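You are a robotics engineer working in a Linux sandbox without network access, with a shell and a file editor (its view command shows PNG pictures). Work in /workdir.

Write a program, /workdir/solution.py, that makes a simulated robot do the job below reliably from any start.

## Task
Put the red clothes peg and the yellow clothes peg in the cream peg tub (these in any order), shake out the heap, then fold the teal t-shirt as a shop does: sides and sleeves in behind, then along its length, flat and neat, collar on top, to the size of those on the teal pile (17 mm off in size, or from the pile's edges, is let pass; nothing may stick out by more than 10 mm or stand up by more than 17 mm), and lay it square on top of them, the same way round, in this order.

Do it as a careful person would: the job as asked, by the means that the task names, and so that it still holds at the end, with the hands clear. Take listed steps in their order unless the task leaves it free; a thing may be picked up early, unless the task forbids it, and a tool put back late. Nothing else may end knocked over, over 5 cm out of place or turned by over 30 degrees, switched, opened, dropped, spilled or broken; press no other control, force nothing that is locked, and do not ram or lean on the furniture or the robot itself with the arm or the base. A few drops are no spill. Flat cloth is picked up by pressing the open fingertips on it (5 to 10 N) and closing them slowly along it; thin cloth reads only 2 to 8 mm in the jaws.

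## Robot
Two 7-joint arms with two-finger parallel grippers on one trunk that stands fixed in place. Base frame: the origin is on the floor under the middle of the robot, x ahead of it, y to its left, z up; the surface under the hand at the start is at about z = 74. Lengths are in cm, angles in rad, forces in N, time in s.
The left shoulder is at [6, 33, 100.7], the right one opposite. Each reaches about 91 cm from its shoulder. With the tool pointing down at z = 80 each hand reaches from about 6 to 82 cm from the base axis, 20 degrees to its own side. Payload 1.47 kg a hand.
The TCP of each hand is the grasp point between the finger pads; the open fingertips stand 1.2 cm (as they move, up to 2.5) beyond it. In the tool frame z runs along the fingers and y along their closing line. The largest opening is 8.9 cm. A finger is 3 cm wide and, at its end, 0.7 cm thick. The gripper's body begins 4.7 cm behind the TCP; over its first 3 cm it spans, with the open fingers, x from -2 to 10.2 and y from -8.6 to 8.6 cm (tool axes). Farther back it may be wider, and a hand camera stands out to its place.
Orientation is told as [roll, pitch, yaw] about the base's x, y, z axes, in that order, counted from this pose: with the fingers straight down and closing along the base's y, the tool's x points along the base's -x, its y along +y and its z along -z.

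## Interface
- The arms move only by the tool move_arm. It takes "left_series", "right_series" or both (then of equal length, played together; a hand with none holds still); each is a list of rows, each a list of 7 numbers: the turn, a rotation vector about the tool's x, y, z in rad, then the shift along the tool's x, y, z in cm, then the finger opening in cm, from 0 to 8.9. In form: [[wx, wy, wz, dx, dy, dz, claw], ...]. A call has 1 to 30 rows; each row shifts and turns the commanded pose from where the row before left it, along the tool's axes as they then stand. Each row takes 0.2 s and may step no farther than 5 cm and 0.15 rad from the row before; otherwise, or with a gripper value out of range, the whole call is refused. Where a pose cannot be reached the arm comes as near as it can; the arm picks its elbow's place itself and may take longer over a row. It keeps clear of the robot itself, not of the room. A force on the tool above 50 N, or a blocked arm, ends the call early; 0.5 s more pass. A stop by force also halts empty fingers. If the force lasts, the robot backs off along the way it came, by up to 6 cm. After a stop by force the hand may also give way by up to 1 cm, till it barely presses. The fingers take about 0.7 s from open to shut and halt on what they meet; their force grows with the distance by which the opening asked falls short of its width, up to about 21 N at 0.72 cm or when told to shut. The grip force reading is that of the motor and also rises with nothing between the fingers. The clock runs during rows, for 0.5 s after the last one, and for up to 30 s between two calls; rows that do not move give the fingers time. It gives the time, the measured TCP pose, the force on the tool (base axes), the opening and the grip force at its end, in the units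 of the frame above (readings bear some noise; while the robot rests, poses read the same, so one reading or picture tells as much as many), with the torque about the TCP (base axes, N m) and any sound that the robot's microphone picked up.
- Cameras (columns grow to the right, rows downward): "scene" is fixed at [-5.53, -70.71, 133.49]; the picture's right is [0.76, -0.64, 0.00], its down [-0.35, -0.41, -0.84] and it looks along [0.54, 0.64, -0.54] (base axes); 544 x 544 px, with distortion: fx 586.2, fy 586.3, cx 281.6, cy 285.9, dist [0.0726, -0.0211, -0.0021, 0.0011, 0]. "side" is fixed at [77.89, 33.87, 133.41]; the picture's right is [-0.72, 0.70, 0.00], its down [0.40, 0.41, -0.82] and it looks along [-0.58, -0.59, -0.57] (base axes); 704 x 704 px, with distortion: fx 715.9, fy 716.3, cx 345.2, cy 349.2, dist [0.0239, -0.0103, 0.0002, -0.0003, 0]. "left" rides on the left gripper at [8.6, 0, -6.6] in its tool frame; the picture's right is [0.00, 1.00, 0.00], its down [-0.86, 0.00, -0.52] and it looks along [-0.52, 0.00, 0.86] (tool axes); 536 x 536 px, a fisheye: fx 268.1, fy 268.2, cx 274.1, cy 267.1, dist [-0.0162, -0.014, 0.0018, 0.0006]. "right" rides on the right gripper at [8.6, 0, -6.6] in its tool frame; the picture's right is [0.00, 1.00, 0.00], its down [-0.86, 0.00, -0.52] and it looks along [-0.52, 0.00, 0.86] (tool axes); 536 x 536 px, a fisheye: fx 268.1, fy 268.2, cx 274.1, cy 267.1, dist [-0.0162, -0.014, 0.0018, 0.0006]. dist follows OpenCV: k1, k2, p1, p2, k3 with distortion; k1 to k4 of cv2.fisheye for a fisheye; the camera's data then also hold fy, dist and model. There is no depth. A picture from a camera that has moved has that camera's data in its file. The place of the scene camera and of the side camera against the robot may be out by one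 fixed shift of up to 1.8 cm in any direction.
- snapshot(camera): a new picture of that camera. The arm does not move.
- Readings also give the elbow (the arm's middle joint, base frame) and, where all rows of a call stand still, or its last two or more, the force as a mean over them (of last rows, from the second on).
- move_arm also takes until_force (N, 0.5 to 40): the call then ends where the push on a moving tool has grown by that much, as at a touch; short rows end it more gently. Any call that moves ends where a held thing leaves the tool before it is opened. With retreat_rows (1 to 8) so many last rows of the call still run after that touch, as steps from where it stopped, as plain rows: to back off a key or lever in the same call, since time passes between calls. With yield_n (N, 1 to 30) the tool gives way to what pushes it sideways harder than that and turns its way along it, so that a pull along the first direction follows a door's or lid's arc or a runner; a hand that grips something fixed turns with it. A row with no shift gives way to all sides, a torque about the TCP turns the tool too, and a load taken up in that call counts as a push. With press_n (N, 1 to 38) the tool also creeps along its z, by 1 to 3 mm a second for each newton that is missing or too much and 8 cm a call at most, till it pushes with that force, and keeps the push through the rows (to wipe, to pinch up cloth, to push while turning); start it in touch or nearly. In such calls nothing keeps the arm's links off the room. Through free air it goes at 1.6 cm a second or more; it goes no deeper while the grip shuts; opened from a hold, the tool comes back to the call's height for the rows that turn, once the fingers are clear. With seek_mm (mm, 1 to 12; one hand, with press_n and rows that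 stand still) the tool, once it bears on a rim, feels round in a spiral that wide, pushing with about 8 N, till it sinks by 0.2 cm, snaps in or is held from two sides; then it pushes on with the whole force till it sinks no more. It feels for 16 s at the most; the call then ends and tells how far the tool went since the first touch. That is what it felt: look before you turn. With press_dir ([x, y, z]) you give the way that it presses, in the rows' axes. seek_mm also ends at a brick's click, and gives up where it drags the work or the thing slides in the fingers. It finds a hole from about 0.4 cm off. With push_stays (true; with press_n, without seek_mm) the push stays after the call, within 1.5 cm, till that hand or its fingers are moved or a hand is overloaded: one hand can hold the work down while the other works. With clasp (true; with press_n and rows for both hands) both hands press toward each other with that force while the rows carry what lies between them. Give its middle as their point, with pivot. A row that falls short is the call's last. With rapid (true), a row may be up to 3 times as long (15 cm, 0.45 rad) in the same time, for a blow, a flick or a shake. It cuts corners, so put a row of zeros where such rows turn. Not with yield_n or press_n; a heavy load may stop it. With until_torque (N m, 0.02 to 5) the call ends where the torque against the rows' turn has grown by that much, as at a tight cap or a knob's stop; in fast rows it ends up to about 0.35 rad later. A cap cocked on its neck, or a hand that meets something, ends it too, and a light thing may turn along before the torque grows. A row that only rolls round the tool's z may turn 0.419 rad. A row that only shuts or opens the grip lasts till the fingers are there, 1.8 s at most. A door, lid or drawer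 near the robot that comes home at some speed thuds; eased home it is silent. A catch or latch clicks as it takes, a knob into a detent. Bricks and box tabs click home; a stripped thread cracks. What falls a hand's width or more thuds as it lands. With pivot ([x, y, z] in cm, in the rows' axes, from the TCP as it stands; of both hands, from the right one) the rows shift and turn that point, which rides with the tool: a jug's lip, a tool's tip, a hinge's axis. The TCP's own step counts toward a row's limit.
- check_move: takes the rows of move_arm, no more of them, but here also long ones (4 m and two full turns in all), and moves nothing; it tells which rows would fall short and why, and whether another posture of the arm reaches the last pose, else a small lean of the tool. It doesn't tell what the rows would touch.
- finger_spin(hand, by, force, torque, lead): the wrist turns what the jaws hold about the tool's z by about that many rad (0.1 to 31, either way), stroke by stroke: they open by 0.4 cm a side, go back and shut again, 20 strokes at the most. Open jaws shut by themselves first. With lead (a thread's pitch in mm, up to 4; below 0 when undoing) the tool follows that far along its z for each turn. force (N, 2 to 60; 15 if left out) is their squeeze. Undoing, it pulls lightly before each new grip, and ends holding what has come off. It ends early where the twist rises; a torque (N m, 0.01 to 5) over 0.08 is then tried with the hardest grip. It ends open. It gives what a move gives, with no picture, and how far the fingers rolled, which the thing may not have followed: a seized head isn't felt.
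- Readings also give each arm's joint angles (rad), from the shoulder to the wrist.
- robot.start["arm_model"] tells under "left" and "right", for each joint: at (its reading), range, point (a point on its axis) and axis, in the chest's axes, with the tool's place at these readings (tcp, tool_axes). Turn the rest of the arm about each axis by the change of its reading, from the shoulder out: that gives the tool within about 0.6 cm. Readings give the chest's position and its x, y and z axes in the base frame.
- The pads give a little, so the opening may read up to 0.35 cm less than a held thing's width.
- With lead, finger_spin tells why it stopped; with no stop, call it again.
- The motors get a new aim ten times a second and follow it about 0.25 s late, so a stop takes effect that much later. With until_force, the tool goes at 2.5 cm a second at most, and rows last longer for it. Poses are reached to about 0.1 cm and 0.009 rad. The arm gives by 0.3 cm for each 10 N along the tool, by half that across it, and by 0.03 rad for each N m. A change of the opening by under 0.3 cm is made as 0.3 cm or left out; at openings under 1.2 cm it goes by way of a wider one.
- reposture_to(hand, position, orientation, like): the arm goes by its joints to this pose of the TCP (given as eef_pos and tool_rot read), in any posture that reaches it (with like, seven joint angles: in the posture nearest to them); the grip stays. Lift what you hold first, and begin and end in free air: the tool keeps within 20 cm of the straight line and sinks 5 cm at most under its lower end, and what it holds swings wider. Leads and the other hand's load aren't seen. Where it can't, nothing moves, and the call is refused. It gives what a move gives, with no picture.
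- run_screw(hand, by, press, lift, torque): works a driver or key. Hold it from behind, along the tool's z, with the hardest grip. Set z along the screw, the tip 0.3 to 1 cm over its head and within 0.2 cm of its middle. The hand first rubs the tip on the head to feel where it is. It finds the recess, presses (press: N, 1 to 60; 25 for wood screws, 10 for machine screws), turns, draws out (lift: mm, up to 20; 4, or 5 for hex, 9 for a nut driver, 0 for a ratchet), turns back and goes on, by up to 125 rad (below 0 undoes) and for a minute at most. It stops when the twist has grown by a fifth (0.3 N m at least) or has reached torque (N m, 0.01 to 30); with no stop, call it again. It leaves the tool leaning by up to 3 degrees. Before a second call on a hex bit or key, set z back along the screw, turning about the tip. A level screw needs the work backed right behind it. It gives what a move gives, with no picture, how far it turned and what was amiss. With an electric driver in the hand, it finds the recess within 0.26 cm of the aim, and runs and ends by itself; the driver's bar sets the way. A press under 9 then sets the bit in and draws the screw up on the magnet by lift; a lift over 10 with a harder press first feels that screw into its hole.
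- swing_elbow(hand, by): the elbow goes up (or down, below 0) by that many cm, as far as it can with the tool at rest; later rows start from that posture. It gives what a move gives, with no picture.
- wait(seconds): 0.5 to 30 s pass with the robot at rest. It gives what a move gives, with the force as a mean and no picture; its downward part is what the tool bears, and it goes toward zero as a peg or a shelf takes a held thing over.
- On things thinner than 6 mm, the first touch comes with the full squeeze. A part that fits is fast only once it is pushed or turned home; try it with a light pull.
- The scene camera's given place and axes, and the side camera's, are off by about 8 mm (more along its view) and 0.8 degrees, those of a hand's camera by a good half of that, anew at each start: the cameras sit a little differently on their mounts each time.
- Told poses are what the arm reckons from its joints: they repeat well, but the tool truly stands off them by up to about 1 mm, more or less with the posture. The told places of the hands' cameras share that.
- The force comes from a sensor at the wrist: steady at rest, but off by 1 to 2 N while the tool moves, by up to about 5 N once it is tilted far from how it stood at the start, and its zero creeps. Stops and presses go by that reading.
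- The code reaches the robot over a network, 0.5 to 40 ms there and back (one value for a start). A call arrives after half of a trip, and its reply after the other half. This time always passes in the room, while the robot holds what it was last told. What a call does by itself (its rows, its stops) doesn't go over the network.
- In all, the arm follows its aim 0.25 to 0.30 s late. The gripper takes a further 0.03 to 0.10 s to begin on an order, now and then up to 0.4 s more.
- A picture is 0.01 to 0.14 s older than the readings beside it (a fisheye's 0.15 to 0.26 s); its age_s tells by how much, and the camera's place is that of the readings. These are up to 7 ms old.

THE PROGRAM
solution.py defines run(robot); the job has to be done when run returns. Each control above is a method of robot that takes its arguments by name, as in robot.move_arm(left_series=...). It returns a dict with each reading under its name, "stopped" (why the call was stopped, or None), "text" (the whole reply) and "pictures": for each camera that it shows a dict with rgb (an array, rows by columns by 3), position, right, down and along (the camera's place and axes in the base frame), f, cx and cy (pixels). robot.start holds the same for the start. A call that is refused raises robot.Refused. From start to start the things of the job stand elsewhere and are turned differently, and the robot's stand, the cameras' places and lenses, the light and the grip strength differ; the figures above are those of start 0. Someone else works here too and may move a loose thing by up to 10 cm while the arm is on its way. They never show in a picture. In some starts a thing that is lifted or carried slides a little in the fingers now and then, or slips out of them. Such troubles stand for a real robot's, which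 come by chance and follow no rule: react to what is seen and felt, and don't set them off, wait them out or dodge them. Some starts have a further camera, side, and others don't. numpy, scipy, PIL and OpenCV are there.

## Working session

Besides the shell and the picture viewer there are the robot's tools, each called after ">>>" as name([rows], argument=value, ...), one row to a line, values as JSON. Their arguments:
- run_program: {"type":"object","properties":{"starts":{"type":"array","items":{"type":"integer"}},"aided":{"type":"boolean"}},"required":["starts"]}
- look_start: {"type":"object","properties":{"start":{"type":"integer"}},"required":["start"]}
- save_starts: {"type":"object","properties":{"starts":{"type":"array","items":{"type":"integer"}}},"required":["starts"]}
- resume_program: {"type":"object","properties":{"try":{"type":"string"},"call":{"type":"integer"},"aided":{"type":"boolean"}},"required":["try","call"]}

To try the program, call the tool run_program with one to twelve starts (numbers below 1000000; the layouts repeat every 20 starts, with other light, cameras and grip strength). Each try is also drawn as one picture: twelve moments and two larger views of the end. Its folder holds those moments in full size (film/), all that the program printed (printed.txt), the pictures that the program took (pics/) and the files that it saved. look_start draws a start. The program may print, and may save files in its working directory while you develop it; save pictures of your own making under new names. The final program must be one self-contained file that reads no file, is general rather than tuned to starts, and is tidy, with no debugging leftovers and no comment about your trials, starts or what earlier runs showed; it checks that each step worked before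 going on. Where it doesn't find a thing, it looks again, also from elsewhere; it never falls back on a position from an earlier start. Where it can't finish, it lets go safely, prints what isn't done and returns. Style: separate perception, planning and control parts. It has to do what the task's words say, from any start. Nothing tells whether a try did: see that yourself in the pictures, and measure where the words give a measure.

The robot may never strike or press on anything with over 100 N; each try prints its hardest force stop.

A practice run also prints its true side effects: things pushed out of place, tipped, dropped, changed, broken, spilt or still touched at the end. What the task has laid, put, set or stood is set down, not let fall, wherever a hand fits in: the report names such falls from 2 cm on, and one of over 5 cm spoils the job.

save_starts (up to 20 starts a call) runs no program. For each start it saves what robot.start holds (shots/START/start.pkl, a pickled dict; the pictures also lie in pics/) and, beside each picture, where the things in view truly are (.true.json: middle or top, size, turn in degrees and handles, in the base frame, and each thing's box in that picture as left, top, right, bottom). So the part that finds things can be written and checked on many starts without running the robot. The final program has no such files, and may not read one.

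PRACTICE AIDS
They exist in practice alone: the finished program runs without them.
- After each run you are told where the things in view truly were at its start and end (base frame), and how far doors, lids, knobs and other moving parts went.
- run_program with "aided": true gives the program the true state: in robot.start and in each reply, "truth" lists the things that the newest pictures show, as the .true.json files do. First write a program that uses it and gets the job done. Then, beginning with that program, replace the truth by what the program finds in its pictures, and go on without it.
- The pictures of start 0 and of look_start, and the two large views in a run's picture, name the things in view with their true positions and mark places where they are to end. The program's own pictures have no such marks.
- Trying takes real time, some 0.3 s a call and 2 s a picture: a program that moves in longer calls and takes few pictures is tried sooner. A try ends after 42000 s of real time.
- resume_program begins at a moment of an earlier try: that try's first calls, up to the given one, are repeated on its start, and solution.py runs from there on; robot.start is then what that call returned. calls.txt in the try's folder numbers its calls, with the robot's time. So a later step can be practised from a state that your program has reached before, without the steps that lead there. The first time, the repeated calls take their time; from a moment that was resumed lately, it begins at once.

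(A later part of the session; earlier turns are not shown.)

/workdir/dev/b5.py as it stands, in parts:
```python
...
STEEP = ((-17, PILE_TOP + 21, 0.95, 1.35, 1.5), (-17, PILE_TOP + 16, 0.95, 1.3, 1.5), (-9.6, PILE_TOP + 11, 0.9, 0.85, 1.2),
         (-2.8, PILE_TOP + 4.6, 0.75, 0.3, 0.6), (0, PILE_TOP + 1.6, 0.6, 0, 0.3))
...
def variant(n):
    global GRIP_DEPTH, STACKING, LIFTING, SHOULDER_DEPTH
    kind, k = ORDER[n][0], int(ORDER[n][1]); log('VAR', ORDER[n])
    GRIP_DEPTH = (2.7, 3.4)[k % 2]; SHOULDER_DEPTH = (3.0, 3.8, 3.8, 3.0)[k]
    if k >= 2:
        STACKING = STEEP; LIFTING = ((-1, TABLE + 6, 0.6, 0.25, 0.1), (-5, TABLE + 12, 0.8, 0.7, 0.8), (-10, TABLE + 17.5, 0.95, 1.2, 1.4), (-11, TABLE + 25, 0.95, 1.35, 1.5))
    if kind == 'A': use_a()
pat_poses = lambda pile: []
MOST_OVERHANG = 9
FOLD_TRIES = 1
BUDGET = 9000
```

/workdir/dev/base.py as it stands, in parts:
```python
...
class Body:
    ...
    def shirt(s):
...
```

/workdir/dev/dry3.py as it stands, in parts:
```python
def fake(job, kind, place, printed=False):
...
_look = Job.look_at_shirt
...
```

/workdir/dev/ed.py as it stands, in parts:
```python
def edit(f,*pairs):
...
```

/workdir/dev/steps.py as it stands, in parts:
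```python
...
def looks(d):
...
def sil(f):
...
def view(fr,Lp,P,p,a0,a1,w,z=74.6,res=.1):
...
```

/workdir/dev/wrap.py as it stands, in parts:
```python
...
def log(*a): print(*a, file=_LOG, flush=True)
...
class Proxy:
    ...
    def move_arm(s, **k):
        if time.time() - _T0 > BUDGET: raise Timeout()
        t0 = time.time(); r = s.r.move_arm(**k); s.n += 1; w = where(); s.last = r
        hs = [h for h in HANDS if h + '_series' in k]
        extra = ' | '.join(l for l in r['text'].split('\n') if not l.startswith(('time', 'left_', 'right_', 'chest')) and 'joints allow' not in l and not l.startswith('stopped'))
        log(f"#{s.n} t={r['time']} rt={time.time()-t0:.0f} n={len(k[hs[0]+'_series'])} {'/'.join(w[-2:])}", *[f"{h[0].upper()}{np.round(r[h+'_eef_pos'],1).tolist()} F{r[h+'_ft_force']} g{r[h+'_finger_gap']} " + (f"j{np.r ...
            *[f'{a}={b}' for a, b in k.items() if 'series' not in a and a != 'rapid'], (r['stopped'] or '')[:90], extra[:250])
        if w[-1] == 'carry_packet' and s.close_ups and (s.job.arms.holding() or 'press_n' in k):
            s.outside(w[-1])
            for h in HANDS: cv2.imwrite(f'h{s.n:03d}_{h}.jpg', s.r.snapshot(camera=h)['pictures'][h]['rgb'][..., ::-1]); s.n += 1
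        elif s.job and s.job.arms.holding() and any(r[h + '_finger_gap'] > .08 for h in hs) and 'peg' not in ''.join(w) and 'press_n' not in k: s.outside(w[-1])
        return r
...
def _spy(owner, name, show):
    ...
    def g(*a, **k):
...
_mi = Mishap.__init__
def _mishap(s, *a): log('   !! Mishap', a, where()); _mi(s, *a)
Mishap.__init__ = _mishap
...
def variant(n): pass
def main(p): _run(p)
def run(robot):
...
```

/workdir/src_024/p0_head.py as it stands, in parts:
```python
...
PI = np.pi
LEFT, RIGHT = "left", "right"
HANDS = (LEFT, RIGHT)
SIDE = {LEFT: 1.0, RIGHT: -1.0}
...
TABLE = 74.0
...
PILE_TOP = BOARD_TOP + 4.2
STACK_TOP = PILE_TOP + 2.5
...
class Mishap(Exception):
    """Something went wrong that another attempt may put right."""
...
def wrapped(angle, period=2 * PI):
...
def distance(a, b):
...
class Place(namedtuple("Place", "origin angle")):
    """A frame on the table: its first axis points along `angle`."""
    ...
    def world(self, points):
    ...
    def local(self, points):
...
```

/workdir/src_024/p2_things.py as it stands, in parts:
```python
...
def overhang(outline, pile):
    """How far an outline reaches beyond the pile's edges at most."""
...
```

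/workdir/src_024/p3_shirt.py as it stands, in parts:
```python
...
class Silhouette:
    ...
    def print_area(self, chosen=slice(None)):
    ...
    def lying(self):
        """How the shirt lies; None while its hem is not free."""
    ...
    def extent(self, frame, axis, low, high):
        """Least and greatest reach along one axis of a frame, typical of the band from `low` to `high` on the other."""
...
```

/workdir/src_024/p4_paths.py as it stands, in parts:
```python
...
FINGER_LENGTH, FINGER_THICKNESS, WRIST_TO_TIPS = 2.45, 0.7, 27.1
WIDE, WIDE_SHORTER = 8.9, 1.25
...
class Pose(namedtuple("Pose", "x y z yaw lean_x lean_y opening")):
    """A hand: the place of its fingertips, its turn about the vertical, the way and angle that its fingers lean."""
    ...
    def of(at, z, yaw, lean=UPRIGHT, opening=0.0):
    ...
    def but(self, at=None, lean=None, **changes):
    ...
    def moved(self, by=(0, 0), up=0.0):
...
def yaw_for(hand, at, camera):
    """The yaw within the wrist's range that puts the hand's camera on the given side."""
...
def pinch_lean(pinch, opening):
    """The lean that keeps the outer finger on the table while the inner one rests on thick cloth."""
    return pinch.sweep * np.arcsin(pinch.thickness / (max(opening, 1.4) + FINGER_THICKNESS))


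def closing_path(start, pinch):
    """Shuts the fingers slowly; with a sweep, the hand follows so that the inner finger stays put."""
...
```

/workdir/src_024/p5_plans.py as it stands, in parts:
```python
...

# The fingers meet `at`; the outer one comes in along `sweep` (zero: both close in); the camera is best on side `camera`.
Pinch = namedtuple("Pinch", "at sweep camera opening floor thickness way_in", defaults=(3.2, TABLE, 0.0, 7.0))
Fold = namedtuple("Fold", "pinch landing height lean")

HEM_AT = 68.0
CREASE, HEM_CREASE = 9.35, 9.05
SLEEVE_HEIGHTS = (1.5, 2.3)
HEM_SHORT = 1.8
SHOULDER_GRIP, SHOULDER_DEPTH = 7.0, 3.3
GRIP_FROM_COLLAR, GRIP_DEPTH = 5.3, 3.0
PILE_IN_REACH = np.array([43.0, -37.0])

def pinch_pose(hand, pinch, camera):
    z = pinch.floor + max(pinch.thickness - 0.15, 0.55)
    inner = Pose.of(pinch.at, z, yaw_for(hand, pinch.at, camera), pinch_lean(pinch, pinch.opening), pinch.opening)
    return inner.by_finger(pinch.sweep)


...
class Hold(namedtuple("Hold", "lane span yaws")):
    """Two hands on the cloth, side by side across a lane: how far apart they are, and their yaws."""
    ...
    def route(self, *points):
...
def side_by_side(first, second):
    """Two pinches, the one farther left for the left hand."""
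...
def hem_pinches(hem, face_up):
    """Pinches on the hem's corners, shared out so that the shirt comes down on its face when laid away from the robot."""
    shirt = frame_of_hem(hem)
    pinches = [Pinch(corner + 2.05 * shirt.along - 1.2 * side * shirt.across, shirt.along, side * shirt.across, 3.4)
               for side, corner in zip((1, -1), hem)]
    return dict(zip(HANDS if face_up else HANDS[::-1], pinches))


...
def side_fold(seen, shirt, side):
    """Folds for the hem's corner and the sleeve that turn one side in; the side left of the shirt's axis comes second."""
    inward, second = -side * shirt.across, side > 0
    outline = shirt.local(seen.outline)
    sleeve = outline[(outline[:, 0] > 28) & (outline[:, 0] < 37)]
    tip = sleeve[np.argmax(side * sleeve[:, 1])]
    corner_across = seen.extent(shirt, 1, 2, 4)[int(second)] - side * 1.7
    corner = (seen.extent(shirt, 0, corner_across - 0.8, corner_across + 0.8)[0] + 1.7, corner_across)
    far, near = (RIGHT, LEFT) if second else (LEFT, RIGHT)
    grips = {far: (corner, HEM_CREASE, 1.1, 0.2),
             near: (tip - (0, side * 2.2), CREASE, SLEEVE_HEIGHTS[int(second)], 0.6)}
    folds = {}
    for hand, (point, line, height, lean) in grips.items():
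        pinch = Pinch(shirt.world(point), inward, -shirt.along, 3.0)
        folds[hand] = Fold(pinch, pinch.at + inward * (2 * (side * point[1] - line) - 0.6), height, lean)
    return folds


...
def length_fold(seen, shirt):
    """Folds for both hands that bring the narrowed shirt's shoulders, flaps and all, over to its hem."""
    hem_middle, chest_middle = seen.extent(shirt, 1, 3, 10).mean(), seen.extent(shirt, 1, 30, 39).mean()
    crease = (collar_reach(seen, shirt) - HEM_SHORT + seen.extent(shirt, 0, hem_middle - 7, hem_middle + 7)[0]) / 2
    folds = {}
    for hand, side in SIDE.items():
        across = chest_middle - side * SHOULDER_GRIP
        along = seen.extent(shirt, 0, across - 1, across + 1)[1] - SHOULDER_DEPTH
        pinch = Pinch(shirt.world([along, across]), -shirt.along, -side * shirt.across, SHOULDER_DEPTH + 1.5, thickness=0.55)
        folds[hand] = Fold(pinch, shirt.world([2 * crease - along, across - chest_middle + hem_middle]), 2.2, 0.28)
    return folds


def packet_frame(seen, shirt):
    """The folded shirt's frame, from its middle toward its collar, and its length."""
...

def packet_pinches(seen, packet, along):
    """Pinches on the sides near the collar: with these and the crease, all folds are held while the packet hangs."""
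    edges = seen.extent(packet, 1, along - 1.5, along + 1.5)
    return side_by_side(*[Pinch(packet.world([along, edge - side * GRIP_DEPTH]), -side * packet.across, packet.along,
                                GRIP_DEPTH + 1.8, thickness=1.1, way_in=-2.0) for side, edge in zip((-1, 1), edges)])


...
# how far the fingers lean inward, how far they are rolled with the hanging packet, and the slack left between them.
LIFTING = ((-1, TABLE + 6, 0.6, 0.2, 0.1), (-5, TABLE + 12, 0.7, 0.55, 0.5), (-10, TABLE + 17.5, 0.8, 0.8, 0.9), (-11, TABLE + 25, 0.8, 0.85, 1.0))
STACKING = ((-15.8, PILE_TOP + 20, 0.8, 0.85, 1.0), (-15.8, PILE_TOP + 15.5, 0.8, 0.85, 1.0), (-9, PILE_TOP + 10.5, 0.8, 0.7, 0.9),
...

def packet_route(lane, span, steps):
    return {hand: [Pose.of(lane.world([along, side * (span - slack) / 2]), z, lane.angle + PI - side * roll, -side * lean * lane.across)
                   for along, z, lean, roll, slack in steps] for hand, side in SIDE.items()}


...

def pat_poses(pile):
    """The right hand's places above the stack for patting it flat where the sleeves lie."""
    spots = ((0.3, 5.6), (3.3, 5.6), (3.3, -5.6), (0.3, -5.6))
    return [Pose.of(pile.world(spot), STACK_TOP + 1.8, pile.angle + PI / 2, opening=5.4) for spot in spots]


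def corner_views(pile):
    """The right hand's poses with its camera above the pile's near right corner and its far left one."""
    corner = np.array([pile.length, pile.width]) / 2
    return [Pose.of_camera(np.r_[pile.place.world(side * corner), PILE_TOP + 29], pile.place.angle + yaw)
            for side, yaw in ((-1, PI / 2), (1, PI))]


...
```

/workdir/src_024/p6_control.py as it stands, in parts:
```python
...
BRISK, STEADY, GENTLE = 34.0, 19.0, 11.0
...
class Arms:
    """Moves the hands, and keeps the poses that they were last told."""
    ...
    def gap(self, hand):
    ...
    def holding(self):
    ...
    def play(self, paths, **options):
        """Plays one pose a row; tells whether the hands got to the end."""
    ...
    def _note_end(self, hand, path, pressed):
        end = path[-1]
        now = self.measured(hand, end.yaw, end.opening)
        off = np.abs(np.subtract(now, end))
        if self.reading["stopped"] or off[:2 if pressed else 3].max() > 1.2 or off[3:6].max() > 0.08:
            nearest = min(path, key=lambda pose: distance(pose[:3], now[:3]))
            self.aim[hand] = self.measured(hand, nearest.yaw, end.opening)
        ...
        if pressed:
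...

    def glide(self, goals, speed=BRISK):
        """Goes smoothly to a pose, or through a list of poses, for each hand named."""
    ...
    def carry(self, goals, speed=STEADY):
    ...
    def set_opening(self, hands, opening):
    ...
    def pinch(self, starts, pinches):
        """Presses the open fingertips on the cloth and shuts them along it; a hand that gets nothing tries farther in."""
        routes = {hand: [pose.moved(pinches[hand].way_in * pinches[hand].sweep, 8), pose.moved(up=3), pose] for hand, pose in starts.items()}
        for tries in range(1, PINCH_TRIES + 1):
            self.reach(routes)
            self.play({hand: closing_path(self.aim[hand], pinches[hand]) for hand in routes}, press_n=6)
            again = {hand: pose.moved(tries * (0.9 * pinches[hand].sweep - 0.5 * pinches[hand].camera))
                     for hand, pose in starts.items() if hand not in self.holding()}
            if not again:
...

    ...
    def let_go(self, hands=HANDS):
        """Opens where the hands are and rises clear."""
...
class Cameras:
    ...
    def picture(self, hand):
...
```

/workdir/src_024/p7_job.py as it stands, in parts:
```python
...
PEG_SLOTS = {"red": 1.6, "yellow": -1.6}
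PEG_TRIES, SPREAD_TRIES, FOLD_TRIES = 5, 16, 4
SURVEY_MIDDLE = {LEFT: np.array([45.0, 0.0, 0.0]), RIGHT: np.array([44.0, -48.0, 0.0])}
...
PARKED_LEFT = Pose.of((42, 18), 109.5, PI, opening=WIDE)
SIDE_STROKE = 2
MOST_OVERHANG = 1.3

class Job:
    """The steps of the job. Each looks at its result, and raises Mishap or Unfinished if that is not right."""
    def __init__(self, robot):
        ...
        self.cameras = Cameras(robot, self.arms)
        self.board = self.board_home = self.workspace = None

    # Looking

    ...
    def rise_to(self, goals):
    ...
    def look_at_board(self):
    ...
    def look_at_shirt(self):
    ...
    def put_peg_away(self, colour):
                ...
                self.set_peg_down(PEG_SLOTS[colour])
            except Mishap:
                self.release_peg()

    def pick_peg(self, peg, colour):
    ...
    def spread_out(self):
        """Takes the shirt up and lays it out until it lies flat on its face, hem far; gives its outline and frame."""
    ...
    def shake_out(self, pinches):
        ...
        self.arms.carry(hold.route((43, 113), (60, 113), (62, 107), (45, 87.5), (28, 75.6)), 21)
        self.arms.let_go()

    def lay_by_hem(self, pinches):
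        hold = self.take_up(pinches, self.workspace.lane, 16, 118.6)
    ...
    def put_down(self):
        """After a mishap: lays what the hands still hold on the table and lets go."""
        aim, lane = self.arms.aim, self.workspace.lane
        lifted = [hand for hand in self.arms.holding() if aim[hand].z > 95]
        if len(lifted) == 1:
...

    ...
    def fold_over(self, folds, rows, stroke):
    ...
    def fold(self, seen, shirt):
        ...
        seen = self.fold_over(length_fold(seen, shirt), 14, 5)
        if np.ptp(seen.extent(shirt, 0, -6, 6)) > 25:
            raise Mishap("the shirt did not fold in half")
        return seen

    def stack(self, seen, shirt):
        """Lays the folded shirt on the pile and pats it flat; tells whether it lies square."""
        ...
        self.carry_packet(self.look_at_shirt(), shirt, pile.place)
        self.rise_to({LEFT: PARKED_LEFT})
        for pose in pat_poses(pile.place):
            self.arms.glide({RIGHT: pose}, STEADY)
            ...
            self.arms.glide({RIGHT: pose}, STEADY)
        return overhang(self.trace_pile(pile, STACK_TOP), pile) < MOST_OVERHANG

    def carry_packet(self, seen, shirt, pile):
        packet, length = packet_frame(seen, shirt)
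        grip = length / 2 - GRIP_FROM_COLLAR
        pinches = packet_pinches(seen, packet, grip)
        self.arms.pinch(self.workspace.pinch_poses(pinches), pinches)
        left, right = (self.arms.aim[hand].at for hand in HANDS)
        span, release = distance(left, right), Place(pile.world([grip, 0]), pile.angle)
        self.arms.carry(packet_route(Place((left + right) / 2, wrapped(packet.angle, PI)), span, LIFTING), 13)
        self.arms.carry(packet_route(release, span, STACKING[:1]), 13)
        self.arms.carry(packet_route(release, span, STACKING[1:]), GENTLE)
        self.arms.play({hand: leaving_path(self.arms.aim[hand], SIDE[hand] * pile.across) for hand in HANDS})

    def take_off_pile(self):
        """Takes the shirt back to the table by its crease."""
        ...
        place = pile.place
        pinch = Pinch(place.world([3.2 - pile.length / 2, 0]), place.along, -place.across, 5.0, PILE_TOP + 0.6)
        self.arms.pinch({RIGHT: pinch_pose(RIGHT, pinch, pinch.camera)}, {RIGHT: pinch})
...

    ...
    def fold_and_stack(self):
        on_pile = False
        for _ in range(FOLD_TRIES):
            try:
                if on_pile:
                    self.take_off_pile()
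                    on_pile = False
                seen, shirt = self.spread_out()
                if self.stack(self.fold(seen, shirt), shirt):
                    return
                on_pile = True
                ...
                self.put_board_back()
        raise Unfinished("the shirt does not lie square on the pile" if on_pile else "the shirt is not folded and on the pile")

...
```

View /workdir/pics/t.png

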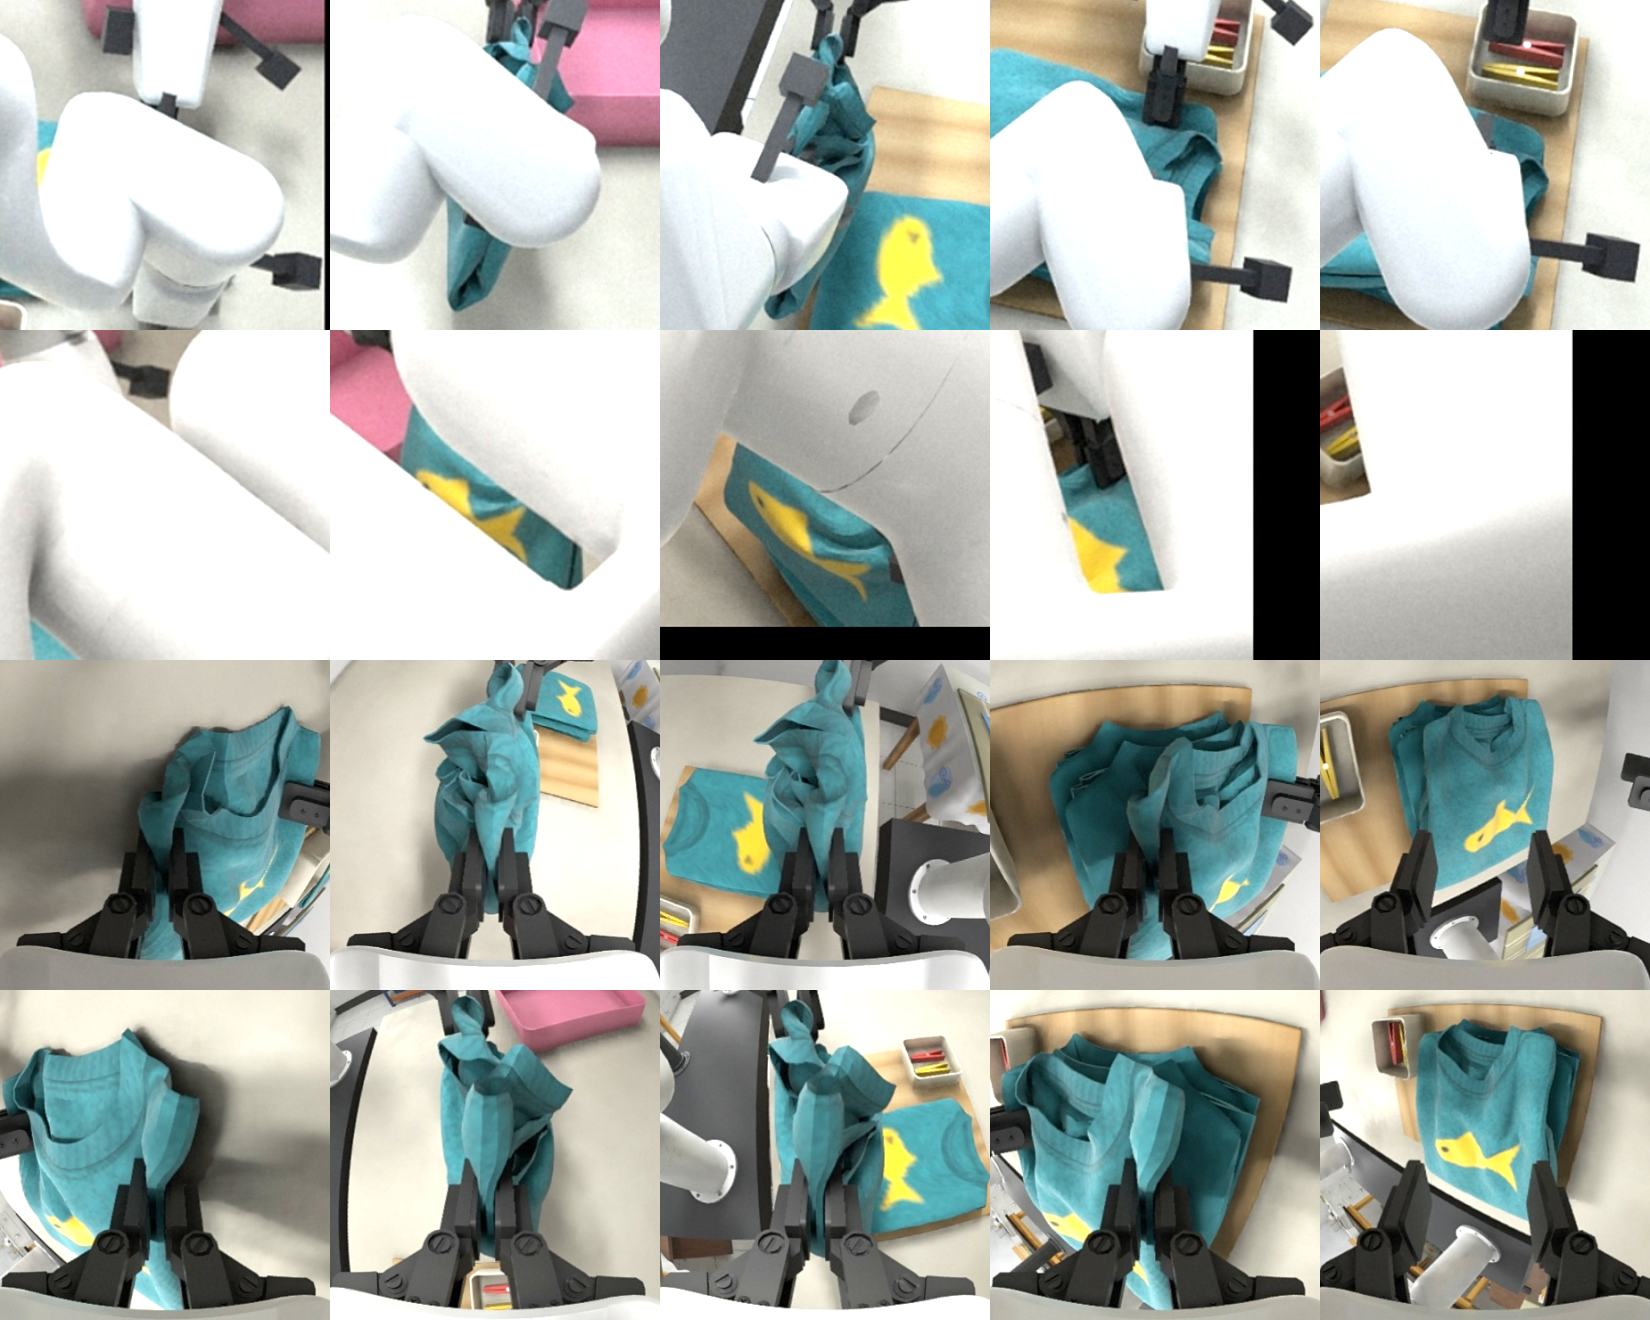

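```bash
cd /workdir
cat > /tmp/e.py <<'E'
exec(open('dev/ed.py').read())
edit('src/p4_paths.py',
('''    """The lean that keeps the outer finger on the table while the inner one rests on thick cloth."""
    return pinch.sweep * np.arcsin(pinch.thickness / (max(opening, 1.4) + FINGER_THICKNESS))
''','''    """The lean that keeps the outer finger on the table while the inner one rests on thick cloth."""
    return pinch.sweep * np.arcsin(min(pinch.bite.thickness / (opening + FINGER_THICKNESS), np.sin(pinch.bite.most_lean)))
'''))
edit('src/p5_plans.py',
('''# The fingers meet `at`; the outer one comes in along `sweep` (zero: both close in); the camera is best on side `camera`.
Pinch = namedtuple("Pinch", "at sweep camera opening floor thickness way_in", defaults=(3.2, TABLE, 0.0, 7.0))
''','''# How cloth is taken: the opening, the thickness under the inner finger, the most that the fingers may lean,
# from how far inside the hand comes down, and the least gap that shows that all layers are caught.
Bite = namedtuple("Bite", "opening thickness most_lean way_in least_gap", defaults=(0.0, 0.0, 7.0, 0.08))
# The fingers meet `at`; the outer one comes in along `sweep` (zero: both close in); the camera is best on side `camera`.
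Pinch = namedtuple("Pinch", "at sweep camera bite floor", defaults=(Bite(3.2), TABLE))
'''),
('''CREASE, HEM_CREASE = 9.35, 9.05''','''CREASE, HEM_CREASE = 9.4, 8.85'''),
('''HEM_SHORT = 1.8
SHOULDER_GRIP, SHOULDER_DEPTH = 7.0, 3.3
GRIP_FROM_COLLAR, GRIP_DEPTH = 5.3, 3.0
''','''HEM_SHORT = 2.0
SHOULDER_GRIP, SHOULDER_DEPTH = 7.0, 3.4
GRIP_FROM_COLLAR, GRIP_DEPTH = 5.6, 2.6
PAT_HEIGHT = 0.4
'''),
('''    z = pinch.floor + max(pinch.thickness - 0.15, 0.55)
    inner = Pose.of(pinch.at, z, yaw_for(hand, pinch.at, camera), pinch_lean(pinch, pinch.opening), pinch.opening)
''','''    z, opening = pinch.floor + max(pinch.bite.thickness - 0.15, 0.55), pinch.bite.opening
    inner = Pose.of(pinch.at, z, yaw_for(hand, pinch.at, camera), pinch_lean(pinch, opening), opening)
'''),
('''side * shirt.across, 3.4)''','''side * shirt.across, Bite(3.4))'''),
('''inward, -shirt.along, 3.0)''','''inward, -shirt.along, Bite(3.0))'''),
('''    folds = {}
    for hand, side in SIDE.items():
''','''    bite = Bite(SHOULDER_DEPTH + 1.5, thickness=0.45, most_lean=0.115, least_gap=0.25)
    folds = {}
    for hand, side in SIDE.items():
'''),
('''-side * shirt.across, SHOULDER_DEPTH + 1.5, thickness=0.55)''','''-side * shirt.across, bite)'''),
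('''    return side_by_side(*[Pinch(packet.world([along, edge - side * GRIP_DEPTH]), -side * packet.across, packet.along,
                                GRIP_DEPTH + 1.8, thickness=1.1, way_in=-2.0) for side, edge in zip((-1, 1), edges)])
''','''    bite = Bite(GRIP_DEPTH + 1.8, thickness=1.1, most_lean=0.55, way_in=-2.0, least_gap=0.48)
    return side_by_side(*[Pinch(packet.world([along, edge - side * GRIP_DEPTH]), -side * packet.across, packet.along, bite)
                          for side, edge in zip((-1, 1), edges)])
'''),
('''LIFTING = (''','''def packet_route''','''LIFTING = ((-1, TABLE + 6, 0.6, 0.25, 0.1), (-5, TABLE + 12, 0.8, 0.7, 0.8), (-10, TABLE + 17.5, 0.95, 1.2, 1.4),
           (-11, TABLE + 25, 0.95, 1.35, 1.5))
STACKING = ((-17, PILE_TOP + 21, 0.95, 1.35, 1.5), (-17, PILE_TOP + 16, 0.95, 1.3, 1.5), (-9.6, PILE_TOP + 11, 0.9, 0.85, 1.2),
            (-2.8, PILE_TOP + 4.6, 0.75, 0.3, 0.6), (0, PILE_TOP + 1.7, 0.6, 0, 0.1), (0, PILE_TOP + 1.5, 0.6, -0.15, -0.4))


'''),
('''def pat_poses(pile):''','''def corner_views''','''def pat_path(pile, along):
    """The right hand's way for a pat on each side of the stack, on two spread fingertips."""
    spots = [Pose.of(pile.world([along, across]), PILE_TOP, pile.angle + PI, opening=4.5) for across in (4.7, -4.7)]
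    return [spot.moved(up=up) for spot in spots for up in (5.5, 2.4, 0.9, PAT_HEIGHT, PAT_HEIGHT, 2.4, 5.5)]


'''))
edit('src/p6_control.py',
('''        if self.reading["stopped"] or off[''','''        cut_short = self.reading["stopped"] or "out of reach" in self.reading["text"]
        if cut_short or off['''),
('''        """Presses the open fingertips on the cloth and shuts them along it; a hand that gets nothing tries farther in."""
        routes = {hand: [pose.moved(pinches[hand].way_in * pinches[hand].sweep, 8), pose.moved(up=3), pose] for hand, pose in starts.items()}
''','''        """Presses the open fingertips on the cloth and shuts them along it; a hand that gets too little tries farther in."""
        routes = {hand: [pose.moved(pinches[hand].bite.way_in * pinches[hand].sweep, 8), pose.moved(up=3), pose]
                  for hand, pose in starts.items()}
'''),
('''            self.play({hand: closing_path(self.aim[hand], pinches[hand]) for hand in routes}, press_n=6)
''','''            if not self.play({hand: closing_path(self.aim[hand], pinches[hand]) for hand in routes}, press_n=6):
                self.set_opening(routes, 0)
'''),
('''for hand, pose in starts.items() if hand not in self.holding()}''','''for hand, pose in starts.items() if self.gap(hand) <= pinches[hand].bite.least_gap}'''))
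edit('src/p7_job.py',
('''        self.rise_to({LEFT: PARKED_LEFT})
        for pose in pat_poses''','''        return overhang''','''        self.pat_flat(pile.place)
'''),
('''        grip = length / 2 - GRIP_FROM_COLLAR
        pinches = packet_pinches(seen, packet, grip)
''','''        pinches = packet_pinches(seen, packet, length / 2 - GRIP_FROM_COLLAR)
'''),
('''        span, release = distance(left, right), Place(pile.world([grip, 0]), pile.angle)
        self.arms.carry(packet_route(Place((left + right) / 2, wrapped(packet.angle, PI)), span, LIFTING), 13)
''','''        span, grip = distance(left, right), Place((left + right) / 2, packet.angle)
        release = Place(pile.world(packet.local(grip.origin)), pile.angle)
        self.arms.carry(packet_route(grip, span, LIFTING), 13)
'''),
('''    def take_off_pile(self):''','''    def pat_flat(self, pile):
        for along in PAT_PLACES:
            path = pat_path(pile, along)
            self.rise_to({LEFT: PARKED_LEFT, RIGHT: path[0]}) if along == PAT_PLACES[0] else None
            self.arms.play({RIGHT: path})

    def take_off_pile(self):'''),
('''-place.across, 5.0, PILE_TOP + 0.6)''','''-place.across, Bite(5.0), PILE_TOP + 0.6)'''),
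('''MOST_OVERHANG = 1.3''','''PAT_PLACES = (-8.6, -3.6, 1.4, 6.0)
MOST_OVERHANG = 1.4'''))
E
cat dev/ed.py; python /tmp/e.py; grep -n -A12 "def stack" src/p7_job.py; grep -n -B2 -A8 "^LIFTING" src/p5_plans.py | cut -c1-80
cat > dev/pk.py <<'E'
exec(open('/workdir/dev/steps.py').read().split("if __name__=='__main__':\n    run")[0])
run=sys.argv[1]
for s in sys.argv[2:]:
    d=f'runs/{run}_start{s}'; fs=looks(d); fr=sil(fs[0])[0].lying().place; S=sil(fs[3])[0]; pf,l=packet_frame(S,fr)
    loc=pf.local(S.outline); pr=pf.local(S.printed)
    print(s,'len',round(l,1),'box',np.ptp(loc,axis=0).round(1),'w',[np.ptp(S.extent(pf,1,a,a+3)).round(1) for a in (-8.5,-2,4)],'ends',[S.extent(pf,0,a-.6,a+.6).round(1) for a in (-5.3,5.3)],'print',round(S.print_area()),pr.mean(0).round(1),'fill',round(len(S.points)*S.view.cell**2/np.prod(np.ptp(loc,axis=0)),2))
E
./mk.sh; python dev/pk.py 024 111 117 104 110 109 113 100 | sed 's/np.float64//g; s/array//g'
```

```text
def edit(f,*pairs):
    s=open(f).read()
    for p in pairs:
        if len(p)==2:
            assert s.count(p[0])==1,(f,p[0],s.count(p[0])); s=s.replace(*p)
        else:
            a=s.index(p[0]); b=s.index(p[1],a) if p[1] else len(s); s=s[:a]+p[2]+s[b:]
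    open(f,'w').write(s)
240:    def stack(self, seen, shirt):
241-        """Lays the folded shirt on the pile and pats it flat; tells whether it lies square."""
242-        pile = self.look_at_pile()
243-        self.push_board(board_shift(self.board, pile.place, seen))
244-        pile = self.look_at_pile()
245-        pile = squared_up(pile, self.trace_pile(pile, PILE_TOP))
246-        self.carry_packet(self.look_at_shirt(), shirt, pile.place)
247-        self.pat_flat(pile.place)
248-        return overhang(self.trace_pile(pile, STACK_TOP), pile) < MOST_OVERHANG
249-
250-    def carry_packet(self, seen, shirt, pile):
251-        packet, length = packet_frame(seen, shirt)
252-        pinches = packet_pinches(seen, packet, length / 2 - GRIP_FROM_COLLAR)
196-# Ways of the hands with the packet, from the pinch and to the release: how 
197-# how far the fingers lean inward, how far they are rolled with the hanging 
198:LIFTING = ((-1, TABLE + 6, 0.6, 0.25, 0.1), (-5, TABLE + 12, 0.8, 0.7, 0.8),
199-           (-11, TABLE + 25, 0.95, 1.35, 1.5))
200-STACKING = ((-17, PILE_TOP + 21, 0.95, 1.35, 1.5), (-17, PILE_TOP + 16, 0.95
201-            (-2.8, PILE_TOP + 4.6, 0.75, 0.3, 0.6), (0, PILE_TOP + 1.7, 0.6,
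202-
203-
204-def packet_route(lane, span, steps):
205-    return {hand: [Pose.of(lane.world([along, side * (span - slack) / 2]), z
206-                   for along, z, lean, roll, slack in steps] for hand, side 
1376 solution.py
111 len 22.1 box [23.2 18.5] w [(18.2), (18.3), (17.4)] ends [([-10.8,  11.4]), ([-10.9,  10.7])] print 50 [-2.2  0.9] fill 0.92
117 len 20.8 box [21.9 18.8] w [(18.6), (18.4), (18.2)] ends [([-10.3,  11.3]), ([-10.4,   9.5])] print 53 [-2.6  0.4] fill 0.93
104 len 20.6 box [21.5 18.5] w [(18.3), (18.1), (17.5)] ends [([-10.3,  10.6]), ([-10.1,  10. ])] print 49 [-3.   0.6] fill 0.92
110 len 20.0 box [22.8 18.8] w [(18.5), (18.6), (18.0)] ends [([-10. ,  11.2]), ([-11.3,   8.8])] print 0 [-4.3 -4.5] fill 0.85
109 len 21.6 box [23.  18.8] w [(18.6), (18.8), (18.0)] ends [([-10.6,  11.7]), ([-10.8,   9.9])] print 55 [-2.9  0.3] fill 0.91
113 len 21.6 box [22.1 17.9] w [(17.5), (17.8), (17.3)] ends [([-10.6,  10.9]), ([-10.7,  10.7])] print 52 [-3.4  0.3] fill 0.94
100 len 22.1 box [23.  18.9] w [(18.8), (18.3), (17.6)] ends [([-11.1,  11.6]), ([-10.9,  10.5])] print 54 [-2.2 -0. ] fill 0.91
```

```bash
cd /workdir; grep -h "Mishap" runs/01[579]_start*/log.txt runs/02[14]_start*/log.txt | sed 's/   !! Mishap//' | sort | uniq -c | sort -rn; grep -hE "left the|slip|leaves|lost" runs/01[579]_start*/log.txt runs/02[14]_start*/log.txt | grep -v Mishap | sed -E 's/ [ej]\[[^]]*\]//g; s/, /,/g' | cut -c1-260 | head -20
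```

```text
      7  ('the grip was lost or the way was blocked',) ['spread_out', 'turn_round', 'lay_down']
      7  ('the grip was lost or the way was blocked',) ['spread_out', 'shake_out']
      3  ('a hand did not get to its place',) ['spread_out', 'shake_out', 'take_up']
      2  ('the grip was lost or the way was blocked',) ['spread_out', 'turn_round', 'take_up']
      2  ('the grip was lost or the way was blocked',) ['spread_out', 'lay_by_hem', 'take_up']
      2  ('the grip was lost or the way was blocked',) ['_fold', 'fold_over']
      1  ('the shirt did not fold in half',) ['fold']
      1  ('the grip was lost or the way was blocked',) ['spread_out', 'shake_out', 'take_up']
      1  ('a side did not fold in straight',) ['fold']
      1  ('a hand did not get to its place',) ['spread_out', 'turn_round', 'lay_by_hem', 'take_up']
      1  ('a hand did not get to its place',) ['spread_out', 'lay_by_hem', 'take_up']
#127 t=193.6 rt=99 n=23 spread_out/shake_out L[41.0,18.4,115.4] F[0.0,-0.2,-0.2] g0.24 R[41.1,-22.5,115.5] F[0.4,-0.2,-1.0] g0.45 until_force=3 stopped in row 16 (left hand): the held thing left the tool; the commanded pose is now the 
#187 t=287.1 rt=46 n=29 spread_out/shake_out L[41.0,13.3,115.4] F[-0.5,-0.2,-0.6] g0.0 R[41.0,-17.3,115.5] F[0.0,-0.3,0.2] g0.48 until_force=3 stopped in row 7 (left hand): the held thing left the tool; the commanded pose is now the  
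```

```bash
cd /workdir; cat > /tmp/e.py <<'E'
exec(open('dev/ed.py').read())
edit('src/p5_plans.py',
('''def packet_pinches(''','''def packet_is_neat(seen, shirt):
    """Whether the folded shirt shows its print and has about the size of those on the pile."""
    packet, length = packet_frame(seen, shirt)
    widths = [np.ptp(seen.extent(packet, 1, along, along + 3)) for along in (-8.5, -2, 4)]
    return seen.print_area() > 35 and 20.5 < length < 23.8 and 16.5 < min(widths) and max(widths) < 19.7


def packet_pinches('''))
edit('src/p7_job.py',
('''        self.board = self.board_home = self.workspace = None
''','''        self.board = self.board_home = self.workspace = None
        self.on_pile = False
'''),
('''        lifted = [hand for hand in self.arms.holding() if aim''','''        self.arms.let_go()

    # Folding''','''        lifted = [hand for hand in self.arms.holding() if aim[hand].z > 95 or self.on_pile]
        span = distance(aim[LEFT].at, aim[RIGHT].at)
        if len(lifted) == 2 and span > 18:
            hold = Hold(lane, min(span, 30), {hand: aim[hand].yaw for hand in HANDS})
            self.arms.glide(hold.route((55, 105), (30, 77)), STEADY)
        elif lifted:
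            hand, other = HANDS if lifted == [LEFT] else HANDS[::-1]
            self.arms.let_go([other])
            self.rise_to({other: Pose.of((35, SIDE[other] * 50), 112, PI, opening=WIDE)})
            self.arms.glide({hand: [aim[hand].but(z=116), Pose.of(lane.world([62, -SIDE[hand] * 4]), 120, PI)]}, STEADY)
            self.arms.glide({hand: Pose.of(lane.world([28, SIDE[hand] * 10]), 76, PI)}, STEADY)
            self.on_pile = False
'''),
('''        if np.ptp(seen.extent(shirt, 0, -6, 6)) > 25:
            raise Mishap("the shirt did not fold in half")
''','''        if not packet_is_neat(seen, shirt):
            raise Mishap("the shirt did not fold in half neatly")
'''),
('''        self.arms.carry(packet_route(release, span, STACKING[1:]), GENTLE)
''','''        self.on_pile = True
        self.arms.carry(packet_route(release, span, STACKING[1:]), GENTLE)
'''),
('''        for along in PAT_PLACES:''','''    def take_off_pile''','''        paths = [pat_path(pile, along) for along in PAT_PLACES]
        self.rise_to({LEFT: PARKED_LEFT, RIGHT: paths[0][0]})
        for path in paths:
            if not self.arms.play({RIGHT: path}):
                self.arms.let_go([RIGHT])

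'''),
('''        on_pile = False
        for _ in range(FOLD_TRIES):''','''            except Mishap:
                self.put_down()
            finally''','''        for _ in range(FOLD_TRIES):
            try:
                if self.on_pile:
                    self.take_off_pile()
                seen, shirt = self.spread_out()
                if self.stack(self.fold(seen, shirt), shirt):
                    return
'''),
('''pile" if on_pile else''','''pile" if self.on_pile else'''),
('''FOLD_TRIES = 5, 16, 4''','''FOLD_TRIES = 5, 16, 3'''))
E
python /tmp/e.py
cat > dev/b6.py <<'E'

_spy(globals(), 'squared_up', lambda r, *a: r)
_spy(globals(), 'overhang', lambda r, *a: r)
_spy(globals(), 'packet_is_neat', lambda r, *a: r)
_tp = Job.trace_pile
def trace_pile(self, pile, top):
    o = _tp(self, pile, top); n = self.arms.robot.n
    pickle.dump(dict(outline=o, pile=(tuple(pile.place), pile.length, pile.width)), open(f'p{n:03d}.pk', 'wb'))
    return o
Job.trace_pile = trace_pile
_st = Job.stack
_su = squared_up
def squared_up(*a):
    global PILE; PILE = _su(*a); return PILE
_cp = Job.carry_packet
def carry_packet(self, *a):
    _cp(self, *a); self.look_at_board(); log('BEFORE PATS', overhang(self.trace_pile(PILE, STACK_TOP), PILE))
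Job.carry_packet = carry_packet
def pat_flat(self, pile):
    paths = [pat_path(pile, along) for along in PAT_PLACES]
    self.rise_to({LEFT: PARKED_LEFT, RIGHT: paths[0][0]})
    for path in paths:
        self.arms.play({RIGHT: path}); self.cameras.picture(RIGHT)
    self.look_at_board()
Job.pat_flat = pat_flat
ORDER = [132, 133, 122, 120, 123, 126, 127, 134, 135, 136, 138, 139]
def variant(n):
    global GRIP_DEPTH, STACKING, PAT_HEIGHT, PAT_PLACES
    k = ORDER.index(n); GRIP_DEPTH = (2.7, 2.2)[k % 2]; roll, slack = ((0, 0.1), (-0.15, -0.4), (-0.28, -1.0))[k % 3]
    STACKING = STACKING[:-1] + ((0, PILE_TOP + 1.5, 0.6, roll, slack),); PAT_HEIGHT = (0.55, 0.2)[k // 6]
    if k // 2 % 2: PAT_PLACES = PAT_PLACES[::-1]
    log('VAR', GRIP_DEPTH, roll, slack, PAT_HEIGHT, PAT_PLACES)
_neat = packet_is_neat
packet_is_neat = lambda seen, shirt: _neat(seen, shirt) or seen.print_area() > 35
MOST_OVERHANG = 9
FOLD_TRIES = 1
BUDGET = 11000
E
sed -i "s/if 'carry_packet' in w else/if 'carry_packet' in w or 'fold' in w else/" dev/wrap.py
python - <<'E'
s=open('/workdir/dev/dry3.py').read()
s=s[:s.index('def main(p):')]+'''Arms.gap = (lambda g: lambda s, h: .7 if getattr(s, 'aim', {}).get(h) is not None and s.aim[h].opening == 0 else g(s, h))(Arms.gap)
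def main(p):
    job = Job(p); job.look_at_board(); job.board_home = job.board; job.look_at_shirt()
    lane = job.workspace.lane; shirt = Place(lane.world([68.2, 0]), lane.angle + PI); log('lane', lane)
    seen = fake(job, 'far', Place(lane.world([69, 0]), lane.angle + PI))
    job.look_at_shirt = lambda: (_look(job), seen)[1]
    def fold(self): self.fold_over(length_fold(fake(job, 'f2', shirt), shirt), 14, 5)
    fold(job)
    job.stack(seen, shirt)
    job.take_off_pile()
BUDGET = 1200
'''
open('/workdir/dev/dry4.py','w').write(s)
E
./mk.sh dev/b6.py dev/dry4.py; cat dev/mock.py | head -40; python dev/mock.py 132 2>&1 | tail -5
```

```text
1538 solution.py
import os,sys,pickle,numpy as np
from scipy.spatial.transform import Rotation as R
src=open('/workdir/solution.py').read()
class Refused(Exception): pass
class Mock:
    Refused=Refused
    def __init__(s):
        s.start=pickle.load(open('/workdir/shots/0/start.pkl','rb')); s.r={k:v for k,v in s.start.items() if k!='pictures'}; s.r['stopped']=None; s.r['text']=''
        s.pic={h:pickle.load(open(f'/workdir/runs/011_start0/v_t4_right.pkl' if h=='right' else '/workdir/runs/007_start0/v_flat_left.pkl','rb')) for h in ('left','right')}
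        s.pic['right']=pickle.load(open('/workdir/runs/008_start1/v_b0_right.pkl','rb'))
    def move_arm(s,**k):
        D=np.diag([-1.,1,-1]); s.r=dict(s.r)
        for h in ('left','right'):
            rows=k.get(h+'_series')
            if rows is None: continue
            assert 1<=len(rows)<=30
            A=R.from_euler('xyz',s.r[h+'_tool_rot']).as_matrix()@D; p=np.array(s.r[h+'_eef_pos'])
            m=3 if k.get('rapid') else 1
            for r in rows:
                if np.linalg.norm(r[:3])>.15*m or np.linalg.norm(r[3:6])>5*m or not 0<=r[6]<=8.9: raise Refused(str(np.round(r,2)))
                p=p+A@r[3:6]; A=A@R.from_rotvec(r[:3]).as_matrix()
            s.r[h+'_eef_pos']=p.tolist(); s.r[h+'_tool_rot']=R.from_matrix(A@D).as_euler('xyz').tolist(); s.r[h+'_finger_gap']=round(max(r[6],.3),2)
        s.r['time']=round(s.r['time']+.2*len(rows or k['left_series'])+.5,1)
        return s.r
    def reposture_to(s,**k): return s.r
    def check_move(s,**k): return dict(text='ok')
    def snapshot(s,camera): return dict(pictures={camera:s.pic[camera]})
for n in sys.argv[1:]:
    os.makedirs(f'/tmp/mock_start{n}',exist_ok=True); os.chdir(f'/tmp/mock_start{n}')
    g={}; exec(compile(src,'solution.py','exec'),g); g['calibrate_mount']=lambda s:np.zeros(6)
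    g['run'](Mock())
```

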